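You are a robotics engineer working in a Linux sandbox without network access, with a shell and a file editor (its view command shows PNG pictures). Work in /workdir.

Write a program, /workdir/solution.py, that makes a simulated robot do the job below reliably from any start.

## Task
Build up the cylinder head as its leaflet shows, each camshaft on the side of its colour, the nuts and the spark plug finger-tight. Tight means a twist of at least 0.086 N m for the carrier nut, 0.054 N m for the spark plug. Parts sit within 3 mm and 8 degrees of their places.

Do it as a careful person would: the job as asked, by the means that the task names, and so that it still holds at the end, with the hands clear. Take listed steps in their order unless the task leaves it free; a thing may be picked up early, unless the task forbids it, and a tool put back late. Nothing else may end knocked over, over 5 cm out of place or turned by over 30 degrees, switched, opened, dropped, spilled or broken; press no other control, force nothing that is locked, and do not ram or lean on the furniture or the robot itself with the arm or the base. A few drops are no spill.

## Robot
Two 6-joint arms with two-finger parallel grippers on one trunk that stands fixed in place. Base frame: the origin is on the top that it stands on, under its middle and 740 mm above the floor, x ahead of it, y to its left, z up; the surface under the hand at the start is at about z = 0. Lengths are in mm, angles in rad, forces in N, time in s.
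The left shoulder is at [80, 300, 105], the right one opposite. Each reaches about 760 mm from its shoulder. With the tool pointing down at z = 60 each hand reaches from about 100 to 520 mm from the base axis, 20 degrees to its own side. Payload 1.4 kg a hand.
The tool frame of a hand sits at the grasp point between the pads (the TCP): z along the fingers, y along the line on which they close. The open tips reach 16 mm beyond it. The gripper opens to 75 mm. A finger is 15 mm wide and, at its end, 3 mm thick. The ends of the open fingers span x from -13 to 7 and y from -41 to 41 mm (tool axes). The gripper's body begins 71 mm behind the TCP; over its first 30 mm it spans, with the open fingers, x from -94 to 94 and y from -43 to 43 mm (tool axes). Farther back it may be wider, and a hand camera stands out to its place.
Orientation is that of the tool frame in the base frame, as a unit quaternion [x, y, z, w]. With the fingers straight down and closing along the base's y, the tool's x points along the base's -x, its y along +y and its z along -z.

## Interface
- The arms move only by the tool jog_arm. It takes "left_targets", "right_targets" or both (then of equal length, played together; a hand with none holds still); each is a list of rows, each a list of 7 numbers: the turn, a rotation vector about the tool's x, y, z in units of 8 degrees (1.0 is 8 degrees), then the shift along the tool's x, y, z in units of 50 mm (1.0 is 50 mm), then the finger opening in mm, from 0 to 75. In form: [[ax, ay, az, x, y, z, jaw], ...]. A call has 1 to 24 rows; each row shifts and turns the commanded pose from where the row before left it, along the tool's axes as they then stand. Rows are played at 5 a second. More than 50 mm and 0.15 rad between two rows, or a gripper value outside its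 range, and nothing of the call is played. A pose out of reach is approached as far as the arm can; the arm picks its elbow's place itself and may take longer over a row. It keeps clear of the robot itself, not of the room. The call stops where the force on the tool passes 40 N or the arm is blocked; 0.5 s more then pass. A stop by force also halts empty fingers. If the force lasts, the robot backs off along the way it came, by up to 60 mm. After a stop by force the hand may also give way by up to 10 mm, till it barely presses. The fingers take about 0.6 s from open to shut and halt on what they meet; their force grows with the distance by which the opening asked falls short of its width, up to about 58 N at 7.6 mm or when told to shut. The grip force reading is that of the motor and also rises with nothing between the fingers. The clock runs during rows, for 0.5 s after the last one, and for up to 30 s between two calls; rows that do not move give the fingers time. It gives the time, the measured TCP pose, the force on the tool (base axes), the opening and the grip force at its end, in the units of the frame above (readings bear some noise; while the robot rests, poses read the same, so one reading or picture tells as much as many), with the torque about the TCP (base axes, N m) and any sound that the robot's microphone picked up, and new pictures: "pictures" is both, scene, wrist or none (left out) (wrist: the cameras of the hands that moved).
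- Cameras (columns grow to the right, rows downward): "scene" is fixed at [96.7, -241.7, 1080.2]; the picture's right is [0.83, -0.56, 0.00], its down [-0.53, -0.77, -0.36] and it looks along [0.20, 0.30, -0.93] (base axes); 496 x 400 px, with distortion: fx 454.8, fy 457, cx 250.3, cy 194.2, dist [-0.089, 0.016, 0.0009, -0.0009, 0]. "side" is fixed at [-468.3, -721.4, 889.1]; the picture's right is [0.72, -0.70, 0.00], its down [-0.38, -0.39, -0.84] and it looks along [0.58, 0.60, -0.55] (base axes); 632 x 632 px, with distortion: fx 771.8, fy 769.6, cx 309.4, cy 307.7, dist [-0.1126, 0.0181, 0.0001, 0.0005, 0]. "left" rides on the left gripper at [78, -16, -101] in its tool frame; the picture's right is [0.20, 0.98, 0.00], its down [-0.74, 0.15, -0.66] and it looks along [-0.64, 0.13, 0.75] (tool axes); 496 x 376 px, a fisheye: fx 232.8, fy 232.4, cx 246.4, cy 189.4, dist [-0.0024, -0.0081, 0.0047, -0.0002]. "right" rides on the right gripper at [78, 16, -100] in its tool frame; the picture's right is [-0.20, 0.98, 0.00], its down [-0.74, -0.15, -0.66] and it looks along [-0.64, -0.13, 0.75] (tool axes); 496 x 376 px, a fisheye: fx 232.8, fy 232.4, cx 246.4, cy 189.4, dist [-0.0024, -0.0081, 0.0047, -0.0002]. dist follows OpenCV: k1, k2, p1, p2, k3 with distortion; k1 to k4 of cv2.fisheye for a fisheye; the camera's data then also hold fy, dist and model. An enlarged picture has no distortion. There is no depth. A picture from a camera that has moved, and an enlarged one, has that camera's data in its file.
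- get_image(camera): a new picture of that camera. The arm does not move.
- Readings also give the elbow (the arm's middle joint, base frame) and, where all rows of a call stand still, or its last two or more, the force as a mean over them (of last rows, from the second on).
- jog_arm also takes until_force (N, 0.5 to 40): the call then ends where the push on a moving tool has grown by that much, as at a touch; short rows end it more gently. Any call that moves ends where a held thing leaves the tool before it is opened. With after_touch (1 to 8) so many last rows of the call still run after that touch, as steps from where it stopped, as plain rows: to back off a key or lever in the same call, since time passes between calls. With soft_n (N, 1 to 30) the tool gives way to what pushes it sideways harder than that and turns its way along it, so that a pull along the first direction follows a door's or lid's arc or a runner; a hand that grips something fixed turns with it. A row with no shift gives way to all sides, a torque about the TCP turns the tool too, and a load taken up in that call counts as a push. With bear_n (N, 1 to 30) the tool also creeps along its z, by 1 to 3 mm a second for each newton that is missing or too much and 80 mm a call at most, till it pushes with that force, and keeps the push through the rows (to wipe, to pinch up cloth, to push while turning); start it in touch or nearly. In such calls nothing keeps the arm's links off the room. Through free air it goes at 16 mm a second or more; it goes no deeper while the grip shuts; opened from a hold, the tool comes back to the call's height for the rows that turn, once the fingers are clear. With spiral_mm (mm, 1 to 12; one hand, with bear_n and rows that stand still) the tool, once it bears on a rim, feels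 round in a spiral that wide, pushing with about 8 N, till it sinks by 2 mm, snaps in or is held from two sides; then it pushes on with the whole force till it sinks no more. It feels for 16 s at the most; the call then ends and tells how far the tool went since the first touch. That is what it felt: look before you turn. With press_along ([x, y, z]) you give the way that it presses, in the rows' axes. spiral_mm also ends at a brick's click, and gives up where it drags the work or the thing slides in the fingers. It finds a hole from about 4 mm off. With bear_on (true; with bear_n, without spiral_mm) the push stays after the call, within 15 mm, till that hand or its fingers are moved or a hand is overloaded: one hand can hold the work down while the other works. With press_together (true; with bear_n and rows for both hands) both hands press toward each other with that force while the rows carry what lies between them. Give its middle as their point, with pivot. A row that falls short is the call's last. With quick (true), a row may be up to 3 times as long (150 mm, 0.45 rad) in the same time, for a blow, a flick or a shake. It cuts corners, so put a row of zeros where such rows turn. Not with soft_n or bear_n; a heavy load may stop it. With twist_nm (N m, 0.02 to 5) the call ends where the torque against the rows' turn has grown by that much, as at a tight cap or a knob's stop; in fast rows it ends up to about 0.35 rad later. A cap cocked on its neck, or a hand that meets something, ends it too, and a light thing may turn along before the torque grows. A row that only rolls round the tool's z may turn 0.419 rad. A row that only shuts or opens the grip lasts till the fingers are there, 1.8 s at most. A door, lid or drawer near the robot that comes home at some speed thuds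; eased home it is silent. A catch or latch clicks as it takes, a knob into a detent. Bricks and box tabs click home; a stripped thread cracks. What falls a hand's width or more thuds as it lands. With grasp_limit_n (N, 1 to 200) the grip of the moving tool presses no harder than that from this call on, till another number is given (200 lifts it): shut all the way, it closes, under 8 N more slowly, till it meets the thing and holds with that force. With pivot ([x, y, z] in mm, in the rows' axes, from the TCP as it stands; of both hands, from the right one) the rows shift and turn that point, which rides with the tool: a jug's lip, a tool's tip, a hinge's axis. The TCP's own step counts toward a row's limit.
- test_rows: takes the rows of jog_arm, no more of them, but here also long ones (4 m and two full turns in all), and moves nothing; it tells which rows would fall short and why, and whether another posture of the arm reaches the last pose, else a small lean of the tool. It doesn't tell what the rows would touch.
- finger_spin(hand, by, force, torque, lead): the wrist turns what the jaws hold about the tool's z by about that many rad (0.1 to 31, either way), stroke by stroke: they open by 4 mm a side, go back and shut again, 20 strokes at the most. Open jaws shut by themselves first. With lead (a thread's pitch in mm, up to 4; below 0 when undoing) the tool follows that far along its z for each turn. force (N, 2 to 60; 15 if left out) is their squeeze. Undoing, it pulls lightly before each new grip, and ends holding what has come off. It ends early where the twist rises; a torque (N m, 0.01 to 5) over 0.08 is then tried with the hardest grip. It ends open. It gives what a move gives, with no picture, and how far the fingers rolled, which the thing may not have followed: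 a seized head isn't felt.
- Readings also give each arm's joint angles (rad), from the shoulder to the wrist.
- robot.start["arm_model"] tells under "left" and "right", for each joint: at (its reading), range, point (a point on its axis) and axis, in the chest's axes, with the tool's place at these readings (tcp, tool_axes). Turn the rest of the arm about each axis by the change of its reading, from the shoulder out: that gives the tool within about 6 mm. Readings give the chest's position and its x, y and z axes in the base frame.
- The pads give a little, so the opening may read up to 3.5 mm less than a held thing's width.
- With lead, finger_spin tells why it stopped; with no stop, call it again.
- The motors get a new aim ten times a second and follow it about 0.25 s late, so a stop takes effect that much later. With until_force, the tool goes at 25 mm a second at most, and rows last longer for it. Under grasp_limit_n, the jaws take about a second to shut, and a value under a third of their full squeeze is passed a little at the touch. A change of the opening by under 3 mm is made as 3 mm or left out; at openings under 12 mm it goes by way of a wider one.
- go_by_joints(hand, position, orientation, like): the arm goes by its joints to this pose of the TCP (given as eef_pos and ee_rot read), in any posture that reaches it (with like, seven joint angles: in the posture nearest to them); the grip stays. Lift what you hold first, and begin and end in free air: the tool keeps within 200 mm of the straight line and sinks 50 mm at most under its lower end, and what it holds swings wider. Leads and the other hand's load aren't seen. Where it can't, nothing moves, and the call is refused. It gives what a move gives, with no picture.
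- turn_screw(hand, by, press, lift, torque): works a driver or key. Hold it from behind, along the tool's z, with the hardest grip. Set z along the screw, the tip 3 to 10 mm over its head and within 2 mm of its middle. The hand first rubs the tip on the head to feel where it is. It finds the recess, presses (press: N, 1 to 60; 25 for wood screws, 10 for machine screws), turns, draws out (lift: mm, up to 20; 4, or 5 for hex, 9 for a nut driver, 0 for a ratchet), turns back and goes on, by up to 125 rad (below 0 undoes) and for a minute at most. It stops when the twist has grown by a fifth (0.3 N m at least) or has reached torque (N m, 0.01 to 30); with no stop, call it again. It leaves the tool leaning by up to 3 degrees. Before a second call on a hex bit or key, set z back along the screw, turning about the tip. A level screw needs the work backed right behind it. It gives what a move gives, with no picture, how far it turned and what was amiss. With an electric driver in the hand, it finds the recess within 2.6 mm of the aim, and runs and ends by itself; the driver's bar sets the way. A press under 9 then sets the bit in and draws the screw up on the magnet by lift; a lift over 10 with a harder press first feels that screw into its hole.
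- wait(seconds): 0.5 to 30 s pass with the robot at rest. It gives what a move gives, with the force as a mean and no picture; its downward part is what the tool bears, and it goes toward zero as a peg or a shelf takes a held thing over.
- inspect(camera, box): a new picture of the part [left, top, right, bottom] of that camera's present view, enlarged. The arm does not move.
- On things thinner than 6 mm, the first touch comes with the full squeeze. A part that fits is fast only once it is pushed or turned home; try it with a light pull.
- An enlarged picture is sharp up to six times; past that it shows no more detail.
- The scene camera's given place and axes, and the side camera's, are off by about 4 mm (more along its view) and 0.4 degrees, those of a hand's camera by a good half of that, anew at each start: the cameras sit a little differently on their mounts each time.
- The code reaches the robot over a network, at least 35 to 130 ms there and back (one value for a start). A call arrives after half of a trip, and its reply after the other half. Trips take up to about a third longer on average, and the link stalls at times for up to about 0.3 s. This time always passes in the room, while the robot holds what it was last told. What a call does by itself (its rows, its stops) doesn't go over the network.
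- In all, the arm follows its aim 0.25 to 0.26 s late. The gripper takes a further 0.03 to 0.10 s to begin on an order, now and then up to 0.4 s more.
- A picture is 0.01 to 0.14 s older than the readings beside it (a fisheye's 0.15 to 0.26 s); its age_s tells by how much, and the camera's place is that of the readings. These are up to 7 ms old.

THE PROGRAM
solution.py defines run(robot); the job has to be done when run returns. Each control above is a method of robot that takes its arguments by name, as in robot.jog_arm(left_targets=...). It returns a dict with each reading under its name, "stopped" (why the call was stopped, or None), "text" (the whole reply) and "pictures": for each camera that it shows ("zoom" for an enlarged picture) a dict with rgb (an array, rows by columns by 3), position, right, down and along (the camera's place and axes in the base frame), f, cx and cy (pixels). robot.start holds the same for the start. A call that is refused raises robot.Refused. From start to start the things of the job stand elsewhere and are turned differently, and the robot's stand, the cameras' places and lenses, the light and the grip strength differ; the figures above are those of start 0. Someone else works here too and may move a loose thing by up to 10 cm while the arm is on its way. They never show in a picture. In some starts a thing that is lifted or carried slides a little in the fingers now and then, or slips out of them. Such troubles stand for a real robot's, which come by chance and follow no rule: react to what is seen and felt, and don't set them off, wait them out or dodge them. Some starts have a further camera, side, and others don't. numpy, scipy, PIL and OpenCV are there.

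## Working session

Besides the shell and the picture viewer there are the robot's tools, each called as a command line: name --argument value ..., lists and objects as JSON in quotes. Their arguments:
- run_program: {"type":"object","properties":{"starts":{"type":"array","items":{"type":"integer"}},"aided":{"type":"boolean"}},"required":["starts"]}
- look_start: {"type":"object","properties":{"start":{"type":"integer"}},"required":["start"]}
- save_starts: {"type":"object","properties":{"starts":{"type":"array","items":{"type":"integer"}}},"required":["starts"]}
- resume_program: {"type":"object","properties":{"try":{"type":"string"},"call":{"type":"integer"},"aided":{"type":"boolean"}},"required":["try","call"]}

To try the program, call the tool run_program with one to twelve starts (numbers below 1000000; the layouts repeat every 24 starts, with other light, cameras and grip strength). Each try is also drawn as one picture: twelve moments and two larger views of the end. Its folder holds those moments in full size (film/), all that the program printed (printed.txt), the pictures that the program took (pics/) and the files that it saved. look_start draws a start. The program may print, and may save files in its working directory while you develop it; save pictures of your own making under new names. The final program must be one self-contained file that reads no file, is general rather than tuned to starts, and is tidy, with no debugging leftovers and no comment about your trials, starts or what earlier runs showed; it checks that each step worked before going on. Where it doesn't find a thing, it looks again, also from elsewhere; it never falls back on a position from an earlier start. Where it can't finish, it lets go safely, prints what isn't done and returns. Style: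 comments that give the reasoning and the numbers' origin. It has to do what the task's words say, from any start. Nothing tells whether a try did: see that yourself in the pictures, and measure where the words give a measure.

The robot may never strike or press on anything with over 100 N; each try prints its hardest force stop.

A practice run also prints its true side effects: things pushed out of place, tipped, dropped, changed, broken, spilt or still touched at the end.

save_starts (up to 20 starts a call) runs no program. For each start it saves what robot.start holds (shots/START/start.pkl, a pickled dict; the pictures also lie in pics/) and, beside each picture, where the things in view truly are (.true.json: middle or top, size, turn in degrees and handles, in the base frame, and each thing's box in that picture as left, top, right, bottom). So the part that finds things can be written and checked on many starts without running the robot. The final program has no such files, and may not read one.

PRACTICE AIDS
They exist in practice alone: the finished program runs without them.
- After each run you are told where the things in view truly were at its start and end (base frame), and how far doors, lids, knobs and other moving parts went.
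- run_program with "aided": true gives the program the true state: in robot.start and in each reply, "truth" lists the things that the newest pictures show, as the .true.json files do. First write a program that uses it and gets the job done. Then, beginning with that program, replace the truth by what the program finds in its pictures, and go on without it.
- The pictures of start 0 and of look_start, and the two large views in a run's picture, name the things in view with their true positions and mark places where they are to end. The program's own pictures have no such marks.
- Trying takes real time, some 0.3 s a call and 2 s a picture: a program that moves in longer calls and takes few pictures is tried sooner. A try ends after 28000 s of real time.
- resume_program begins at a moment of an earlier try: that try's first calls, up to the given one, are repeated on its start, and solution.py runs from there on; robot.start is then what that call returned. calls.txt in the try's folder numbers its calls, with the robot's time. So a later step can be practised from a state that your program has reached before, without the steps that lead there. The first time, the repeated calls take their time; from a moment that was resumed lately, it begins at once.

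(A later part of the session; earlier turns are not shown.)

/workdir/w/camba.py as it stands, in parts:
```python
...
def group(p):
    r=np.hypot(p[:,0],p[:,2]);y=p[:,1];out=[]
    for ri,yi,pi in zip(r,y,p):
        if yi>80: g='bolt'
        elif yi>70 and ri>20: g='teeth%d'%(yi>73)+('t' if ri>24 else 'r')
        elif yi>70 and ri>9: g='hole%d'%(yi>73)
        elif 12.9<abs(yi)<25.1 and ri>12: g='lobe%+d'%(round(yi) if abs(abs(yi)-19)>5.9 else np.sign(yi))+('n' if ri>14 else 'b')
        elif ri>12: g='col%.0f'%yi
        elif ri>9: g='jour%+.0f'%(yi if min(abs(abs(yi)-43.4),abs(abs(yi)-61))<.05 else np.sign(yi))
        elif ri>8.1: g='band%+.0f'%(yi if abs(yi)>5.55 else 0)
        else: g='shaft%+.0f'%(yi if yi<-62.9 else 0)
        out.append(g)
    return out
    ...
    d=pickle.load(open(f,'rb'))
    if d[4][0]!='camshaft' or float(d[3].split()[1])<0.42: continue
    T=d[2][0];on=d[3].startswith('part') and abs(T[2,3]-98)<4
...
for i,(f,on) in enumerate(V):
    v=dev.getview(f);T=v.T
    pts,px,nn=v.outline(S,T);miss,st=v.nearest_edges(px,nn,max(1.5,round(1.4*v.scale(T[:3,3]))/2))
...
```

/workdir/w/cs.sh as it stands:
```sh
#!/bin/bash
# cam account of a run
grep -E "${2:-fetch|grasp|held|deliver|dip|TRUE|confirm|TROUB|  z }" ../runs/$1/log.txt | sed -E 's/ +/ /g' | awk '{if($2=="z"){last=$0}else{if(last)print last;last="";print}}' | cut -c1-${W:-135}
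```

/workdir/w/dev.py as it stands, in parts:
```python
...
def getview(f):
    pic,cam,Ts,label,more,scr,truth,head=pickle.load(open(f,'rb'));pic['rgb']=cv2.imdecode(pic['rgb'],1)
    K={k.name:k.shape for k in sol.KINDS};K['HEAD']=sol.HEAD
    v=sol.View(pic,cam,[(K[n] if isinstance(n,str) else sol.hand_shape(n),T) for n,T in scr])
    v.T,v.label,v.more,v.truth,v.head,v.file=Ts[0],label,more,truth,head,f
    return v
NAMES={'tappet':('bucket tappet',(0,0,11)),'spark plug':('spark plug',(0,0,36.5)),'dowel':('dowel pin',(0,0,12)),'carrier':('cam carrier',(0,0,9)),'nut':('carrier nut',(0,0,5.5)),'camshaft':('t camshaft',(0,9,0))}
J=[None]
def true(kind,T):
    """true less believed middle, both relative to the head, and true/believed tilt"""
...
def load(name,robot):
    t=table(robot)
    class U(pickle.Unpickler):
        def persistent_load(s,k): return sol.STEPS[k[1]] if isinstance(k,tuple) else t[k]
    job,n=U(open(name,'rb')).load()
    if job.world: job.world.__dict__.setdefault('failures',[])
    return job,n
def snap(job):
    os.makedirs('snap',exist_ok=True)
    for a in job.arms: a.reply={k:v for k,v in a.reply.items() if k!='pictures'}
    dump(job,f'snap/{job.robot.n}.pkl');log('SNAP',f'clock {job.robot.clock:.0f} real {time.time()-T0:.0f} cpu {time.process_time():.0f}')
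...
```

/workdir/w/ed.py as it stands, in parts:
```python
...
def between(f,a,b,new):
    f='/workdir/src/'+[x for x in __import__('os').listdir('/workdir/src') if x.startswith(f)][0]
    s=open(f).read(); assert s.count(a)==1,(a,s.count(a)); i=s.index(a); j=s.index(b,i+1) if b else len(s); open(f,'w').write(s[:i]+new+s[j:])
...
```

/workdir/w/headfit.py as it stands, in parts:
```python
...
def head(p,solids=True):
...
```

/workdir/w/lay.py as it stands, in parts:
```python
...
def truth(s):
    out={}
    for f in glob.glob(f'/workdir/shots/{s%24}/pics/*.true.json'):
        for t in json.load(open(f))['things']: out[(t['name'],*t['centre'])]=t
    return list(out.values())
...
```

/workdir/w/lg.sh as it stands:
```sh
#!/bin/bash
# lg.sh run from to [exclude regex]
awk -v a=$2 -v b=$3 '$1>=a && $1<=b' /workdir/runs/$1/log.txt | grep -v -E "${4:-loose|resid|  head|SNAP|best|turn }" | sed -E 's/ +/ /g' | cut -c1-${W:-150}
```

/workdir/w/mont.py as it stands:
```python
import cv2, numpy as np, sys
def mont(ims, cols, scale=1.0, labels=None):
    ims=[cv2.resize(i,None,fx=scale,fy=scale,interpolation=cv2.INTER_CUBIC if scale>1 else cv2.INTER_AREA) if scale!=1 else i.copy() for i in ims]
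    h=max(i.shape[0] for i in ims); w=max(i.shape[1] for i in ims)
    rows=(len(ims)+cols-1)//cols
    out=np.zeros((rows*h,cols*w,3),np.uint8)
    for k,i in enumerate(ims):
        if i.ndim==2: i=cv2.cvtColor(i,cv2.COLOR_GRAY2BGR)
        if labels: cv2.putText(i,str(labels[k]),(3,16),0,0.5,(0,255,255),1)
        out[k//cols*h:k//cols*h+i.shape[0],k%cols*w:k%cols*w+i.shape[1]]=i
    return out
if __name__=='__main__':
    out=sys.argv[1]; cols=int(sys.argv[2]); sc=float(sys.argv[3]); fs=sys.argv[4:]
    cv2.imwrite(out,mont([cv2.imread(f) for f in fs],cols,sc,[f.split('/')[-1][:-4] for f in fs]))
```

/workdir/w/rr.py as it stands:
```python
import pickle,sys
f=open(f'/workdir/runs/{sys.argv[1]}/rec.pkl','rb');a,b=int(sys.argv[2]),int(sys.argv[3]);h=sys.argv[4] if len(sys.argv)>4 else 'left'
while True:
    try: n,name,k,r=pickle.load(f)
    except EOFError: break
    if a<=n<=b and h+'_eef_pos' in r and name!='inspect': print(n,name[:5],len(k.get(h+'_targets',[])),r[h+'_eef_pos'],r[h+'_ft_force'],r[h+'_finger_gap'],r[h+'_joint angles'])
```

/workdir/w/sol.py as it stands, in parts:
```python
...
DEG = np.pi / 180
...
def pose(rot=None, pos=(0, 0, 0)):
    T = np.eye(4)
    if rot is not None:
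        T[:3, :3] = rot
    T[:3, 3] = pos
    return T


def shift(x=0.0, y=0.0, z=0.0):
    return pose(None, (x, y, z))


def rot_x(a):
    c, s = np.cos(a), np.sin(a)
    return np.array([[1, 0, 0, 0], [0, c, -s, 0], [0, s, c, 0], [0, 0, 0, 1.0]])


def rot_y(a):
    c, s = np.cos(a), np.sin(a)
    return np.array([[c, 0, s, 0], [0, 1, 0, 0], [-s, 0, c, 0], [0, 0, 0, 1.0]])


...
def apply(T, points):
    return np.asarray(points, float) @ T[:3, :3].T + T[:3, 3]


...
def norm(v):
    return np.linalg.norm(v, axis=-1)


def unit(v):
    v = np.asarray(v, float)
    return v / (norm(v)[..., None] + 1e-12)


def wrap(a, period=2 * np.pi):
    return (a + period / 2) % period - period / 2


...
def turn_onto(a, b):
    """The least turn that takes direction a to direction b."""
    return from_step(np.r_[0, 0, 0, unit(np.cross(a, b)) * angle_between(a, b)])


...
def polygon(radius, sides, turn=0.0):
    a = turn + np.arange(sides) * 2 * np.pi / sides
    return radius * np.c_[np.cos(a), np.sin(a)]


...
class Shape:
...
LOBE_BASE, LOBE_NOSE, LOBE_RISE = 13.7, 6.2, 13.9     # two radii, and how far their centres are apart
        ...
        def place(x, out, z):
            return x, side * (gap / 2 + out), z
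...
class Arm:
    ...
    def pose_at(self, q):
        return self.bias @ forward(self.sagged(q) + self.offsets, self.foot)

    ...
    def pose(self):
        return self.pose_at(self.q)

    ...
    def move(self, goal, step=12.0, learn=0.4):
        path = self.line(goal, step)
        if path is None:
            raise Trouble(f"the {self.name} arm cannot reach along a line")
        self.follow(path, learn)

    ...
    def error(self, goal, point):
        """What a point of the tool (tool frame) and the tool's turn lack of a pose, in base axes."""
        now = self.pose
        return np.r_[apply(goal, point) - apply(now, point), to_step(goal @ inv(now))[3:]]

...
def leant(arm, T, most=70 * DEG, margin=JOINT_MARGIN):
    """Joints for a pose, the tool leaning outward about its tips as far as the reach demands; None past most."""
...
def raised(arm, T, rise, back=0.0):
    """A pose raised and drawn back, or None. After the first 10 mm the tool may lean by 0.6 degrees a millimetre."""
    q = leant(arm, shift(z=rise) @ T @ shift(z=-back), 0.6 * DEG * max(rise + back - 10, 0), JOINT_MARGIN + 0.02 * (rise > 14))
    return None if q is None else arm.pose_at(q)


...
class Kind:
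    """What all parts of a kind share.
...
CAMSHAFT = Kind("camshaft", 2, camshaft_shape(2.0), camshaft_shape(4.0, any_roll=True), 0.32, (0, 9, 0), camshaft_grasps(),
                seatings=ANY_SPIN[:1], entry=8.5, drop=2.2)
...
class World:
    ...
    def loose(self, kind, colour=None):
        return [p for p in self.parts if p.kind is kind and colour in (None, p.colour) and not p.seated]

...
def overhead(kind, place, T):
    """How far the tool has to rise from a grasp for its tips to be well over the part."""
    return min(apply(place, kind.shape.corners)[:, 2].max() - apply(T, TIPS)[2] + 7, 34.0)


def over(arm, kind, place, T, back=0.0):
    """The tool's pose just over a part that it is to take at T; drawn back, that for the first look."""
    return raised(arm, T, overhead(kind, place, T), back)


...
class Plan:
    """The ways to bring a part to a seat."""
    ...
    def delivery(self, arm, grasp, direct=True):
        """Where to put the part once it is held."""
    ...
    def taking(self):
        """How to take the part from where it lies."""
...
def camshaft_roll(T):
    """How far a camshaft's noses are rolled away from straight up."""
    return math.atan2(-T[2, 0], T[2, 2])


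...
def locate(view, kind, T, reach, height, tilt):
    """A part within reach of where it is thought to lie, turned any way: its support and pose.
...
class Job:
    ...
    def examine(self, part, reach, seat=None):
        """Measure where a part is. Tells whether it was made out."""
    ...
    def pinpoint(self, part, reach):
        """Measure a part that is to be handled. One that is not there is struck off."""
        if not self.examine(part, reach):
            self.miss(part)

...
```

```bash
cd /workdir/w; ./E <<'EOF'
sub('25','LOBE_BASE, LOBE_NOSE, LOBE_RISE = 13.7, 6.2, 13.9','LOBE_BASE, LOBE_NOSE, LOBE_RISE = 13.55, 6.05, 13.9')
sub('25','''((8.0, -63, 70.3), (10.0, -61, -43.4), (8.3, -5.6, 5.6),
                           (12.5, 40.8, 42.5), (10.0, 43.4, 61), (12.5, 61.9, 63.6))''','''((8.0, -63, 70.3), (9.8, -60.7, -42.7), (8.3, -5.6, 5.9),
                           (12.35, 40.8, 42.5), (9.85, 43.4, 60.8), (12.35, 61.9, 63.6))''')
sub('25','y - 6, y + 6, (any_roll','y - 6, y + 6.3, (any_roll');sub('25','y - 6, y + 6, uprights','y - 6, y + 6.3, uprights')
sub('25','7.5, 76.2, 81)','7.5, 75.4, 80.4)');sub('25','24.0, 70.3, 76.2)','24.0, 70.3, 75.4)');sub('25','25.5, 70.3, 76.2, 26)','25.5, 70.3, 75.4, 26)')
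sub('25','for y in (70.3, 76.2):','for y in (70.3, 75.4):');sub('25','polygon(14.85, 4','polygon(14.65, 4');sub('25','(22.4, side * 1.9, y)','(22.1, side * 1.9, y)');sub('25','(a, b, 81)','(a, b, 80.4)')
EOF
sed -i 's/14.85/14.65/; s/v=dev.getview(f);T=v.T$/v=dev.getview(f);T=v.T;T=fit([v],S,T,doubt(T,[2,2,2,.03,.03,.03]),(1,.6,.4,.3))[0]/; s/abs(abs(yi)-43.4),abs(abs(yi)-61))<.05/abs(abs(yi)-43),abs(abs(yi)-61))<.45/; s/12.9<abs(yi)<25.1/12.6<abs(yi)<25.4/; s/abs(abs(yi)-19)>5.9/abs(abs(yi)-19)>5.65/' camba.py; python camba.py
```

```text
281 115
band+0: 563 0.22 dy +0.00 dr +0.15 | band+6: 528 0.14 dy +0.12 dr +0.01 | band-6: 936 0.23 dy +0.06 dr +0.12 | bolt: 1512 0.33 dy +0.05 dr -0.04 | col41: 1520 0.17 dy +0.15 dr +0.08 | col42: 1733 0.17 dy +0.03 dr -0.09 | col62: 1255 0.23 dy +0.26 dr +0.14 | col64: 1347 0.23 dy +0.13 dr -0.05 | hole0: 279 0.19 dy +0.20 dr +0.10 | hole1: 2786 0.30 dy -0.07 dr +0.17 | jour+1: 688 0.20 dy +0.00 dr -0.04 | jour+43: 965 0.19 dy +0.15 dr -0.10 | jour+61: 754 0.15 dy -0.04 dr -0.09 | jour-1: 741 0.22 dy -0.00 dr -0.01 | jour-43: 1112 0.28 dy -0.14 dr -0.16 | jour-61: 1087 0.28 dy -0.24 dr -0.04 | lobe+13b: 822 0.14 dy -0.03 dr -0.04 | lobe+13n: 971 0.18 dy -0.03 dr -0.09 | lobe+1b: 635 0.09 dy +0.00 dr -0.10 | lobe+25b: 1301 0.31 dy +0.08 dr -0.10 | lobe+25n: 990 0.37 dy +0.16 dr -0.15 | lobe-13b: 1104 0.32 dy +0.02 dr -0.13 | lobe-13n: 983 0.29 dy -0.08 dr -0.24 | lobe-1b: 602 0.14 dy +0.00 dr -0.24 | lobe-25b: 756 0.17 dy -0.10 dr +0.00 | lobe-25n: 966 0.24 dy -0.11 dr +0.04 | shaft+0: 1958 0.14 dy -0.15 dr +0.13 | shaft-63: 573 0.29 dy -0.40 dr +0.10 | teeth0r: 274 0.14 dy -0.00 dr +0.33 | teeth0t: 1079 0.20 dy +0.08 dr +0.47 | teeth1r: 2984 0.12 dy -0.00 dr +0.32 | teeth1t: 3022 0.19 dy +0.01 dr +0.38 | hole r -0.19289237207624615
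z before [-0.8 -0.1 -0.  -0.5 -0.2 -0.  -1.  -0.4 -0.2 -2.4  2.5 -1.2  0.5 -0.1 -0.3 -0.1  0.1  0.1 -0.2 -0.1 -0.1  1.2 -0.  -0.2  0.2 -3.1 -1.1 -0.1 -0.2 -0.3 -0.3 -0.  -0.  -0.1 -0.  -0.1  0.9  0.2 -0.1]
after [-0.2 -0.   0.1 -0.1  0.   0.  -0.5 -0.1 -0.  -0.2  0.4 -0.1  0.   0.  -0.1 -0.   0.2  0.3 -0.  -0.   0.   0.3  0.1 -0.   0.3 -0.1 -0.2  0.1  0.   0.  -0.1  0.1  0.   0.1  0.   0.1  0.2  0.3  0. ]
```

```bash
cd /workdir/w; ./E <<'EOF'
sub('25','[(22.1, side * 1.9, y), (25.5, side * 0.5, y)]','[(22.4, side * 1.9, y), (25.9, side * 0.5, y)]');sub('25','polygon(14.65, 4','polygon(14.8, 4');sub('25','shift(a, b, y), 4.1)','shift(a, b, y), 3.9)')
sub('25','(8.0, -63, 70.3)','(8.1, -63.3, 70.3)');sub('25','(8.3, -5.6, 5.9)','(8.4, -5.6, 5.9)')
EOF
sed -i 's/14.65/14.8/' camba.py; python camba.py | tail -3 | cut -c1-900 | sed 's/.*bolt/bolt/; s/col41.*hole0/ hole0/; s/jour+1.*teeth0r/teeth0r/'
cat > camtest.py <<'EOF'
import dev,glob,pickle,sys,sol
from sol import *
sol.log=lambda *a:None
out=[]
fs=sorted(glob.glob('/workdir/runs/%s/dbg/*.pkl'%(sys.argv[1] if len(sys.argv)>1 else '035_*')));k=0
for f in fs:
    d=pickle.load(open(f,'rb'))
    if d[4][0]!='camshaft' or not d[3].startswith('part'): continue
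    k+=1
    if abs(d[2][0][2,3]-98)<5 and k%4: continue
    v=dev.getview(f);before=v.more[1];big=norm(apply(before,CAMSHAFT.middle)-apply(v.T,CAMSHAFT.middle))>3 or abs(wrap(camshaft_roll(before)-camshaft_roll(v.T)))>.2
    s,T=locate(v,CAMSHAFT,before,14 if big else 5,5.0 if big else 2.0,0.05)
    t=v.truth['things'] if isinstance(v.truth,dict) else v.truth
    x=min([x for x in t if 't camshaft' in x['name']],key=lambda x:norm(x['centre']-apply(T,CAMSHAFT.middle)))
    tilt=np.degrees(np.arccos(T[2,2]));bad=abs(tilt-x['tilt'])>2.5 or s<.42
    out.append((s,tilt-x['tilt'],apply(T,CAMSHAFT.middle)[2]-x['centre'][2]))
    if bad: print(f[18:-4].replace('/dbg',''),d[3][5:],'->%.2f'%s,'roll %.0f tilt %.0f/%d z %.1f/%d'%(camshaft_roll(T)/DEG,tilt,x['tilt'],apply(T,CAMSHAFT.middle)[2],x['centre'][2]))
out=np.array(out);np.set_printoptions(precision=2);print(len(out),np.percentile(out,[5,25,50,75,95],axis=0).T)
EOF
time python camtest.py
```

```text
bolt: 1512 0.36 dy +0.04 dr -0.05 |  hole0: 260 0.15 dy +0.40 dr -0.06 | hole1: 2573 0.34 dy -0.10 dr +0.13 | jour+1: 690 0.20 dy -0.00 dr -0.04 | jour+43: 965 0.19 dy +0.13 dr -0.12 | jour+61: 752 0.15 dy -0.05 dr -0.08 | jour-1: 753 0.21 dy +0.00 dr +0.00 | jour-43: 1110 0.28 dy -0.13 dr -0.17 | jour-61: 1087 0.28 dy -0.23 dr -0.05 | lobe+13b: 818 0.13 dy -0.04 dr -0.04 | lobe+13n: 971 0.19 dy -0.05 dr -0.09 | lobe+1b: 635 0.09 dy +0.00 dr -0.09 | lobe+25b: 1294 0.31 dy +0.06 dr -0.11 | lobe+25n: 990 0.36 dy +0.15 dr -0.16 | lobe-13b: 1104 0.32 dy +0.03 dr -0.14 | lobe-13n: 983 0.28 dy -0.09 dr -0.25 | lobe-1b: 601 0.13 dy -0.00 dr 
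z before [-0.4 -0.2 -0.1 -0.5 -0.3 -0.1 -1.  -0.4 -0.3 -2.4  2.4 -1.2  0.3 -0.2 -0.3 -0.2  0.1  0.2 -0.3 -0.2 -0.2  0.9 -0.2 -0.3  0.2 -2.  -0.9 -0.2 -0.3 -0.3 -0.4 -0.1 -0.1 -0.1 -0.1 -0.1  0.4  0.3 -0.1]
after [-0.2 -0.1  0.1 -0.1 -0.   0.  -0.5 -0.1 -0.  -0.2  0.5 -0.1  0.   0.  -0.1 -0.   0.2  0.3 -0.1 -0.   0.   0.3  0.1 -0.   0.3 -0.3 -0.2  0.1  0.   0.  -0.1  0.1  0.   0.1  0.   0.1  0.1  0.3  0.1]
start12/0042 0.53 ->0.46 roll -2 tilt 3/0 z 34.5/34
start18/0084 0.25 ->0.27 roll -119 tilt 119/12 z 37.3/34
start2/0079 0.42 ->0.39 roll -5 tilt 5/0 z 34.1/34
start22/0065 0.34 ->0.33 roll 2 tilt 4/2 z 19.9/23
start22/0069 0.49 ->0.31 roll 2 tilt 4/2 z 20.8/23
start23/0168 0.36 ->0.34 roll -8 tilt 9/2 z 18.3/23
start23/0171 0.33 ->0.32 roll -2 tilt 3/2 z 19.3/23
94 [[ 0.37  0.55  0.6   0.64  0.69]
 [-0.97 -0.06  0.42  0.88  2.26]
 [-2.29 -1.31 -0.32  0.35  4.27]]
real	5m5.001s
user	5m0.552s
sys	0m0.340s
```

```bash
cd /workdir/w; ./lg.sh 035_start18 0 100 'loose|resid|SNAP|turn |best|found (tap|nut|dow|carr)' | head -32; python mont.py /tmp/m.jpg 3 0.7 $(ls ../runs/035_start18/dbg/00[5-8]*_part.jpg | head -3)
```

```text
10 head scene 0.92 [376.7 370.4] 0.29 0.55
11 leaflet (0.7749789152038578, 178) [194.8 -42.7 -0.1] -0.98
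23 found camshaft blue [500. 600. 18.] 0.62 1.00
23 found camshaft rest [450. 593. 10.] 0.77 0.83
23 found plug stand [509. 233. 12.] 0.63 0.87
23 found spark plug [501. 197. 47.] 0.85 0.75
28 cal left True 0.93 [1.1 6.9 4.4 -0.1 -3.6 -4.2]
31 cal left True 0.89 [0.2 1. -0.3 0.1 -0.3 0.1]
34 cal left True 0.87 [-0.2 -1. 0.6 0.2 0.2 -0.2]
37 cal left True 0.83 [2.4 -0.1 2. 0.3 -0.3 -0.3]
40 cal left True 0.91 [-0.6 -0.7 -0.3 -0.1 0.1 0.1]
40 offsets [-4.3 -5. 0.5 67.7 -24.6 -76.3] foot [27.3 -6.6 -3.5]
43 look left [131. 449. 10.] 31.26
43 spare tappet [164. 530. 11.] 0.55 1.00
47 look left [629. 612. 11.] 19.67
50 look left [554. 87. 12.] 18.27
53 look left [477. 421. 11.] 13.45
57 look left [142. 609. 10.] 11.68
57 found camshaft red [162. 533. 17.] 0.36 0.87
57 SURVEY 18 err [ 12. -10.] max 18 [' rest 0.77', 'stand 0.63'] missed []
57 STEP 0 camshaft
57 fetch camshaft [493. 593. 34.] left grasp 172 2.71 5.53
60 part 0.56 [3.15 5.33 3.54] [0.54 -1.45 -0.14] | T [117. 222. 34.] off [-3.7 -5.4 -4. ] tilt 0/2
60 fetch camshaft [496. 598. 38.] left grasp 160 3.05 5.64
63 part 0.55 [-1.81 -0.89 -0.36] [-0.64 4.53 0.05] | T [117. 222. 34.] off [-1.8 -4.5 -3.7] tilt 0/3
68 part 0.56 [-0.18 -1.79 1.77] [-0.79 -2.13 -0.18] | T [117. 222. 34.] off [-1.7 -2.7 -5.4] tilt 0/1
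80 TROUBLE the fingers landed on something by the camshaft
81 fetch camshaft [494. 596. 39.] left grasp 185 3.16 6.21
84 part 0.25 [10.5 -1.24 -2.93] [-0.18 -119.86 -0.44] | T [117. 222. 34.] off [-12.1 -1.4 -2.5] tilt 12/119
84 TROUBLE the camshaft is not where it was
88 look left [496. 591. 11.] 56.73
91 look left [455. 611. 10.] 12.48
```

View /tmp/m.jpg

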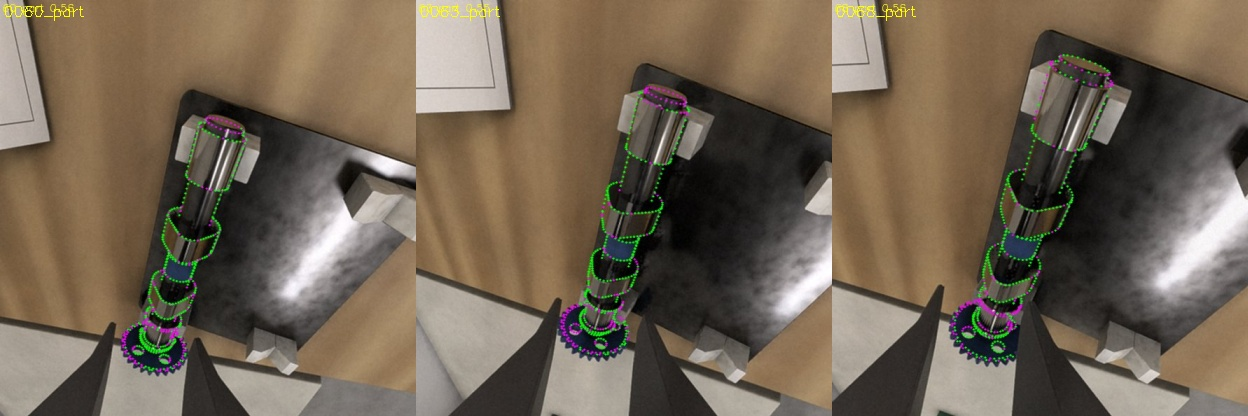

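```bash
cd /workdir/w; python rr.py 035_start18 66 82; ./cs.sh 035_start4 | sed -n '/fetch camshaft \[1[0-9][0-9]\./,$p' | head -20;  ./cs.sh 035_start13 'fetch|grasp|held|deliver|part|TROUB|  z |risen' | sed -n '/fetch camshaft \[2[0-9][0-9]\./,$p' | head -40
```

```text
66 jog_a 4 [476.0, 621.9, 88.8] [-1.4, 0.1, 1.2] 39.0 [-0.768, 0.764, 0.0, 0.977, 0.949, 1.368, 0.595]
67 jog_a 4 [475.9, 621.6, 88.6] [1.2, 0.7, 1.0] 39.0 [-0.768, 0.764, 0.0, 0.976, 0.951, 1.37, 0.599]
69 jog_a 4 [471.6, 618.5, 84.7] [3.3, 1.6, 0.9] 39.0 [-0.782, 0.764, 0.0, 0.993, 0.956, 1.328, 0.59]
70 jog_a 4 [472.5, 620.2, 85.4] [5.5, 5.1, 2.0] 39.0 [-0.78, 0.764, 0.0, 0.993, 0.949, 1.333, 0.59]
71 jog_a 4 [472.3, 620.8, 85.2] [4.3, 3.5, 0.8] 39.0 [-0.78, 0.764, 0.0, 0.993, 0.948, 1.34, 0.593]
72 jog_a 4 [472.5, 620.8, 85.6] [4.7, 6.1, 0.4] 39.0 [-0.78, 0.764, 0.0, 0.991, 0.949, 1.34, 0.6]
73 jog_a 4 [472.5, 621.2, 85.9] [2.7, 1.5, -0.8] 39.0 [-0.78, 0.763, 0.0, 0.993, 0.948, 1.34, 0.606]
74 jog_a 4 [472.8, 620.5, 86.4] [3.4, 3.4, 0.4] 39.0 [-0.782, 0.763, 0.0, 0.993, 0.949, 1.333, 0.606]
75 jog_a 9 [473.2, 621.3, 56.9] [4.3, 4.3, 0.5] 39.0 [-0.785, 0.752, 0.0, 1.134, 0.803, 1.319, 0.593]
76 jog_a 4 [473.0, 621.5, 56.9] [3.8, 2.6, 0.0] 39.0 [-0.787, 0.752, 0.0, 1.134, 0.803, 1.319, 0.593]
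77 jog_a 4 [473.0, 621.6, 57.0] [4.9, 4.0, 0.8] 39.0 [-0.787, 0.752, 0.0, 1.134, 0.803, 1.318, 0.597]
78 jog_a 4 [471.6, 620.3, 54.8] [2.6, 1.1, -1.7] 39.0 [-0.787, 0.752, 0.0, 1.141, 0.803, 1.318, 0.602]
79 jog_a 4 [472.5, 619.8, 55.2] [2.1, 2.8, 0.4] 39.0 [-0.787, 0.752, 0.0, 1.141, 0.799, 1.309, 0.588]
80 jog_a 4 [473.8, 623.0, 58.8] [1.4, 1.7, -0.3] 39.0 [-0.787, 0.75, 0.0, 1.131, 0.798, 1.318, 0.588]
81 jog_a 8 [473.2, 622.8, 84.7] [-1.2, -3.1, -3.5] 39.0 [-0.787, 0.745, 0.0, 1.037, 0.899, 1.319, 0.588]
133 fetch camshaft [185. 6. 15.] left grasp 180 1.21 2.54
137 fetch camshaft [183. 3. 17.] left grasp 72 1.41 17.58
149 grasp [0.45 -0.07 -0.77] gap 33.20 52.30
151 held 0.49 0.20 33.20 [-1.68 0.39 -0.25 -0.54 1.12 0.01] | T [-176. -80. 35.] off [-0.3 0.3 -3.1] tilt 126/126
151 deliver [421. 276. 34.] 1.62 0.00 95.98
157 held 0.51 0.48 33.20 [-0. -0.17 0.04 -0.06 -0.42 0.05] | T [65. 187. 60.] off [5.3 1.2 1.9] tilt 95/95
167 z -5.00 [0.41 0.6 -1.4 ] [3.3, -0.5, 0.8] | T [61. 181. 34.] off [4.9 -0.9 1.5] tilt 96/96
169 fetch camshaft [416. 265. 34.] left grasp 144 3.91 6.46
172 fetch camshaft [423. 267. 32.] left grasp 144 5.02 7.57
178 TROUBLE the camshaft is just out of reach
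179 fetch camshaft [430. 264. 32.] left grasp 100 2.43 17.12
183 fetch camshaft [429. 260. 33.] left grasp 132 6.45 12.39
187 fetch camshaft [430. 262. 32.] left grasp 112 2.45 16.15
199 grasp [0.04 0.83 0.69] gap 33.90 51.80
201 held 0.47 0.30 33.90 [-0.53 0.64 -1.05 -4.99 -0.62 1.24] | T [51. 182. 42.] off [0.3 1.6 -0.1] tilt 106/103
201 deliver [416. 274. 34.] 3.14 0.00 24.21
205 TROUBLE the camshaft rest is not where it was
205 TROUBLE there is nowhere to put the camshaft as it is held
205 TROUBLE there is nowhere to put the camshaft as it is held
205 TROUBLE there is nowhere to put the camshaft as it is held
271 fetch camshaft [221. 331. 17.] left grasp 168 0.88 2.15
275 part 0.55 [-5.39 -0.54 -1.44] [-0.39 -128.01 2.92] | T [-142. 250. 18.] off [4.4 2.2 2.6] tilt 126/128
276 fetch camshaft [215. 331. 15.] left grasp 301 0.83 35.73
279 part 0.55 [1.29 2.26 -0.56] [-0.27 1.18 -0.35] | T [-142. 250. 18.] off [3.1 -0. 3.2] tilt 126/127
281 part 0.53 [0.32 -0.17 0.63] [0. 0.17 -0.28] | T [-142. 250. 18.] off [2.8 0.1 2.6] tilt 126/127
284 grasp [0.66 0.15 0.02] gap 32.20 59.30
286 held 0.53 0.43 32.20 [0.23 0.28 -0.82 1.29 0.27 -0.24] | T [-143. 250. 41.] off [3.2 0.8 1.7] tilt 125/126
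286 deliver [377. 306. 34.] 4.06 0.00 -59.99
289 part 0.77 [3.5 1.21 -0.67] [-0.28 -0.19 0.29] 
290 held 0.54 0.40 31.40 [0.03 0.13 0.26 -4.54 0.01 1.17] | T [-5. 213. 42.] off [-1.5 -0.1 0.5] tilt 71/71
305 z -5.00 [1.12 0.15 -1.53] [-5.4, 0.2, 5.4] | T [18. 214. 35.] off [0.4 -0.3 2.2] tilt 83/60
307 risen [-10.77 -0.75 19.13]
307 fetch camshaft [378. 298. 34.] left grasp 228 1.89 14.51
310 part 0.57 [-3.23 -3.41 -3.3 ] [-0.52 -86.48 1.04] | T [17. 212. 34.] off [3.8 1.3 3. ] tilt 147/147
310 fetch camshaft [375. 294. 31.] left grasp 312 3.01 38.41
313 part 0.56 [-0.02 1.39 0.6 ] [0.12 -13.27 0.09] | T [17. 212. 34.] off [3.8 -0.1 2.4] tilt 147/160
313 fetch camshaft [375. 296. 31.] left grasp 336 1.08 38.48
316 part 0.51 [2.08 -0.4 -1.1 ] [0.12 13.65 -0.22] | T [17. 212. 34.] off [1.7 0.3 3.5] tilt 147/146
316 fetch camshaft [377. 295. 30.] left grasp 324 1.33 38.02
319 part 0.51 [0.33 -0.45 0.21] [0.06 0.23 0.22] | T [17. 212. 34.] off [1.4 0.7 3.3] tilt 147/146
321 part 0.54 [-0.03 0.51 0.09] [-0.53 -1.41 -0.45] | T [17. 212. 34.] off [1.4 0.2 3.2] tilt 147/147
326 grasp [0.2 -0.32 -0.16] gap 27.40 59.10
328 held 0.50 0.45 27.40 [0.18 0.46 -0.55 -2.42 0.18 0.31] | T [16. 214. 51.] off [3.1 1.3 2.6] tilt 151/152
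328 deliver [380. 306. 34.] 3.90 0.00 -96.18
331 part 0.73 [1.31 -0.71 -1.13] [-0.32 -0.16 0.07] 
332 held 0.49 0.42 27.40 [0.06 -0.16 0.26 1.68 0.2 0.37] | T [1. 216. 55.] off [-1.6 0. 1.3] tilt 100/99
346 z -5.00 [2.32 0.63 -1.28] [-2.4, 0.4, 0.9] | T [18. 214. 34.] off [-2.2 0.2 0.9] tilt 96/96
348 risen [-14.25 -4.03 20.6 ]
348 fetch camshaft [380. 297. 34.] left grasp 264 1.95 23.77
348 TROUBLE the left arm has no clear way
349 fetch camshaft [380. 297. 34.] left grasp 267 2.05 24.65
353 part 0.48 [-2.89 -2.76 -0.21] [-0.21 -49.78 -0.01] | T [17. 212. 34.] off [2.1 1.5 -0.2] tilt 147/146
353 fetch camshaft [377. 294. 34.] left grasp 324 2.10 38.78
357 part 0.46 [1.22 -0.9 -1.12] [-0.8 -1.29 0.1 ] | T [17. 212. 34.] off [0.8 2.4 0.9] tilt 147/147
359 part 0.55 [-0.51 1.8 -2.09] [1.1 -0.09 0.58] | T [17. 212. 34.] off [1.3 0.6 3. ] tilt 147/147
363 grasp [-0.36 0.45 -0.71] gap 27.40 59.00
365 held 0.49 0.41 27.40 [0.26 0.24 -0.71 -1.45 0.43 0.18] | T [15. 211. 51.] off [2.3 0. 2.9] tilt 150/151
365 deliver [381. 306. 34.] 3.65 0.00 -96.34
367 STOPPED stopped in row 17 (left hand): the held thing left the tool; the commanded pose is now the measured one
367 TROUBLE the left arm was stopped: stopped in row 17 (left hand): the held thing left the tool; the commanded pose is now the measur
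```

```bash
cd /workdir/w; ./E <<'EOF'
between('45','def raised(','def lifted','''def raised(arm, T, rise, back=0.0, spare=0.0):
    """A pose raised and drawn back, or None. After the first 10 mm the tool may lean by 0.6 degrees a millimetre.

    Empty fingers rise in the plane of their pads, so as not to rub what lies between them.
    """
    up = EZ if arm.part else unit(EZ - T[2, 1] * T[:3, 1])
    q = leant(arm, shift(*up * rise) @ T @ shift(z=-back), 0.6 * DEG * max(rise + back - 10, 0) + spare,
              JOINT_MARGIN + 0.02 * (rise > 14))
    return None if q is None else arm.pose_at(q)


''')
# planning must not depend on what the arm holds now
sub('45','def raised(arm, T, rise, back=0.0, spare=0.0):','def raised(arm, T, rise, back=0.0, spare=0.0, empty=True):')
sub('45','up = EZ if arm.part else unit(EZ - T[2, 1] * T[:3, 1])','up = unit(EZ - empty * T[2, 1] * T[:3, 1])')
sub('70','def over(arm, kind, place, T, back=0.0):','def over(arm, kind, place, T, back=0.0, spare=0.0):')
sub('70','overhead(kind, place, T), back)','overhead(kind, place, T), back, spare)')
sub('80','''        if abs(apply(arm.pose, TIPS)[2] + by / 2 - arm.base[2]) < 30:''','''        if abs(apply(arm.pose, TIPS)[2] + by / 2 - arm.base[2]) < 30 and (arm.part or abs(arm.pose[2, 1]) < 0.07):''')
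sub('80','raised(arm, arm.pose, height)','raised(arm, arm.pose, height, empty=not arm.part)')
sub('80','over(arm, part.kind, part.pose, part.pose @ grasp.pose)','over(arm, part.kind, part.pose, part.pose @ grasp.pose, spare=8 * DEG)')
sub('80','"""Straight up, as far as the arm can."""','"""Up and away, as far as the arm can."""')
sub('80','self.pinpoint(rack, 14)','self.examine(rack, 14)                # if the shaft hides it, it is taken to be where it was')
sub('80','1.5 * DEG, 2.5 * DEG, 5)','1.5 * DEG, 2.5 * DEG, 7)')
sub('40','np.clip(path[-1] - self.q, -0.03, 0.03), driven * 2.5e-3) * (driven != 0)','''np.clip(path[-1] - self.q, -0.03, 0.03),
                             driven * np.clip(0.5 * np.abs(path[-1] - self.q), 2.5e-3, 7e-3)) * (driven != 0)''')
sub('55','''    for roll in np.arange(-15, 15) * ROLL_STEP:
        # The jaws meet the base circle, or on one side the nose.
''','''    # The jaws meet the base circle, or one of them the nose's very end; from its flank they would squeeze it round.
    for roll in np.array([0, 12, -12, 22, -22, 32, -32, 80, -80, 90, -90, 100, -100, 148, -148, 164, -164, 180]) * DEG:
''')
sub('55','ROLL_STEP = 12 * DEG                              # between the sides from which a camshaft may be taken\n','')
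sub('70','rot_y(k * ROLL_STEP)','rot_y(k * 12 * DEG)')
sub('55','''                seatings=ANY_SPIN[:1], entry=8.5''','''                seatings=[(0.0, CAMSHAFT_LEAN)], entry=8.5''')
sub('55','''CAMSHAFT = Kind(''','''# Top-heavy on the flat floor of its saddles, a camshaft rolls a millimetre, or 6 degrees, to one side. So it
# is laid against the side that it leans to, and midway between the stops of its two collars.
CAMSHAFT_LEAN = shift(-0.3, -0.3) @ rot_y(-2.5 * DEG)
CAMSHAFT = Kind(''')
sub('80','VALVE_X, -0.3, WALL_TOP','VALVE_X, 0, WALL_TOP',0)
sub('80','''        if station.stroke:
''','''        if kind is CAMSHAFT:
            arm.move(shift(*seat[:3, :3] @ (-2.0, 0, -0.7)) @ arm.pose, 6.0, 0)
            log("    z side", -arm.error(place @ inv(arm.hold), arm.hold[:3, 3])[:3], true(kind, arm.pose @ arm.hold))  # DEV
        if station.stroke:
''')
sub('80','''        if seat is not None:
            # A picture''','''        if kind is CAMSHAFT:
            return True
        if seat is not None:
            # A picture''')
sub('80','(2.5 if kind is CAMSHAFT else 7)','7');sub('80','elif not on_head and kind is not CAMSHAFT:','elif not on_head:')
sub('80','elif norm(away[:2]) < 2.0 and abs(away[2]) < 1.5 and angle < 5.5 * DEG:','elif norm(away[:2]) < 2.4 and -3 < away[2] < 1.8 and angle < 5.5 * DEG:')
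sub('80','        # Half of the 3 mm and 8 degrees that the task allows is left for the measure\'s own error.\n','        # Of the 3 mm and 8 degrees that the task allows, some is left for the measure\'s own error.\n')
sub('75','''    if kind is CAMSHAFT:
        axis =''','''    if kind is CAMSHAFT:
        if reach > 6 and apply(T, kind.middle)[2] < 29:       # its plain end may lie on something
            sprocket = shift(*apply(T, (0, 73, 0))) @ turn_onto(EX, unit(np.cross(T[:3, 1], EZ)))
            guesses += [sprocket @ rot_x(-4.5 * DEG) @ inv(sprocket) @ P for P in guesses]
        axis =''')
EOF
./P <<'EOF'
for run,n in (('035_start13',270),('035_start4',132),('035_start18',57),('035_start6',86)):
    job=snap(run,n);w=job.world;kind,col,seat=STEPS[8]
    for p in w.loose(kind,'blue'): p.pose=w.head@STEPS[7][2];p.seated=True
    part=w.loose(kind,col)[0]
    for sg in (1,-1):
      P0=part.pose.copy();part.pose=P0@rot_y(sg*126*DEG);s=f'{run} {sg}:'
      for i in range(6):
        t=time.time();pl=Plan(w,job.arms,part,w.head@seat);st=pl.taking();T=st.place@st.grasp.pose
        w.parts.remove(part);d=Plan(w,job.arms,part,w.head@seat);e=d.delivery(st.arm,st.grasp);w.parts.append(part);U=e.place@st.grasp.pose
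        s+=f' [{st.arm.name[0]} g{kind.grasps.index(st.grasp)} tilt {np.degrees(np.arccos(-T[2,2])):.0f}>{np.degrees(np.arccos(-U[2,2])):.0f} {e.place[:2,3].round()} roll {camshaft_roll(e.place)/DEG:.0f} {time.time()-t:.0f}s]'
        if e.site is d.goal: break
        part.pose=e.place
      print(s);part.pose=P0
EOF
```

```text
035_start13 1: [l g168 tilt 23>52 [377. 306.] roll 96 5s] [l g120 tilt 6>6 [377. 306.] roll 84 4s] [l g72 tilt 52>34 [324.  83.] roll -2 0s]
035_start13 -1: [l g156 tilt 23>52 [377. 306.] roll -96 4s] [l g84 tilt 16>56 [377. 306.] roll -24 4s] [l g13 tilt 17>15 [324.  83.] roll -2 0s]
035_start4 1: [l g172 tilt 29>53 [421. 276.] roll 96 5s] [l g120 tilt 6>54 [421. 276.] roll 36 5s] [l g72 tilt 4>35 [322.  84.] roll -3 0s]
035_start4 -1: [l g156 tilt 23>52 [421. 276.] roll -96 5s] [l g84 tilt 16>8 [421. 276.] roll -72 4s] [l g38 tilt 54>30 [322.  84.] roll -3 0s]
035_start18 1: [l g172 tilt 24>53 [409. 601.] roll 96 2s] [l g124 tilt 13>55 [409. 601.] roll 36 2s] [l g53 tilt 27>33 [338. 370.] roll -3 0s]
035_start18 -1: [l g156 tilt 22>52 [409. 601.] roll -96 2s] [l g85 tilt 20>57 [409. 601.] roll -24 2s] [l g13 tilt 16>15 [338. 370.] roll -3 0s]
035_start6 1: [l g169 tilt 22>53 [437. 273.] roll 96 4s] [l g120 tilt 6>42 [353. 274.] roll 48 4s] [l g72 tilt 16>35 [331.  80.] roll -3 0s]
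035_start6 -1: [l g160 tilt 28>53 [437. 273.] roll -96 4s] [l g108 tilt 6>18 [353. 274.] roll -72 4s] [l g38 tilt 54>30 [331.  80.] roll -3 0s]
```

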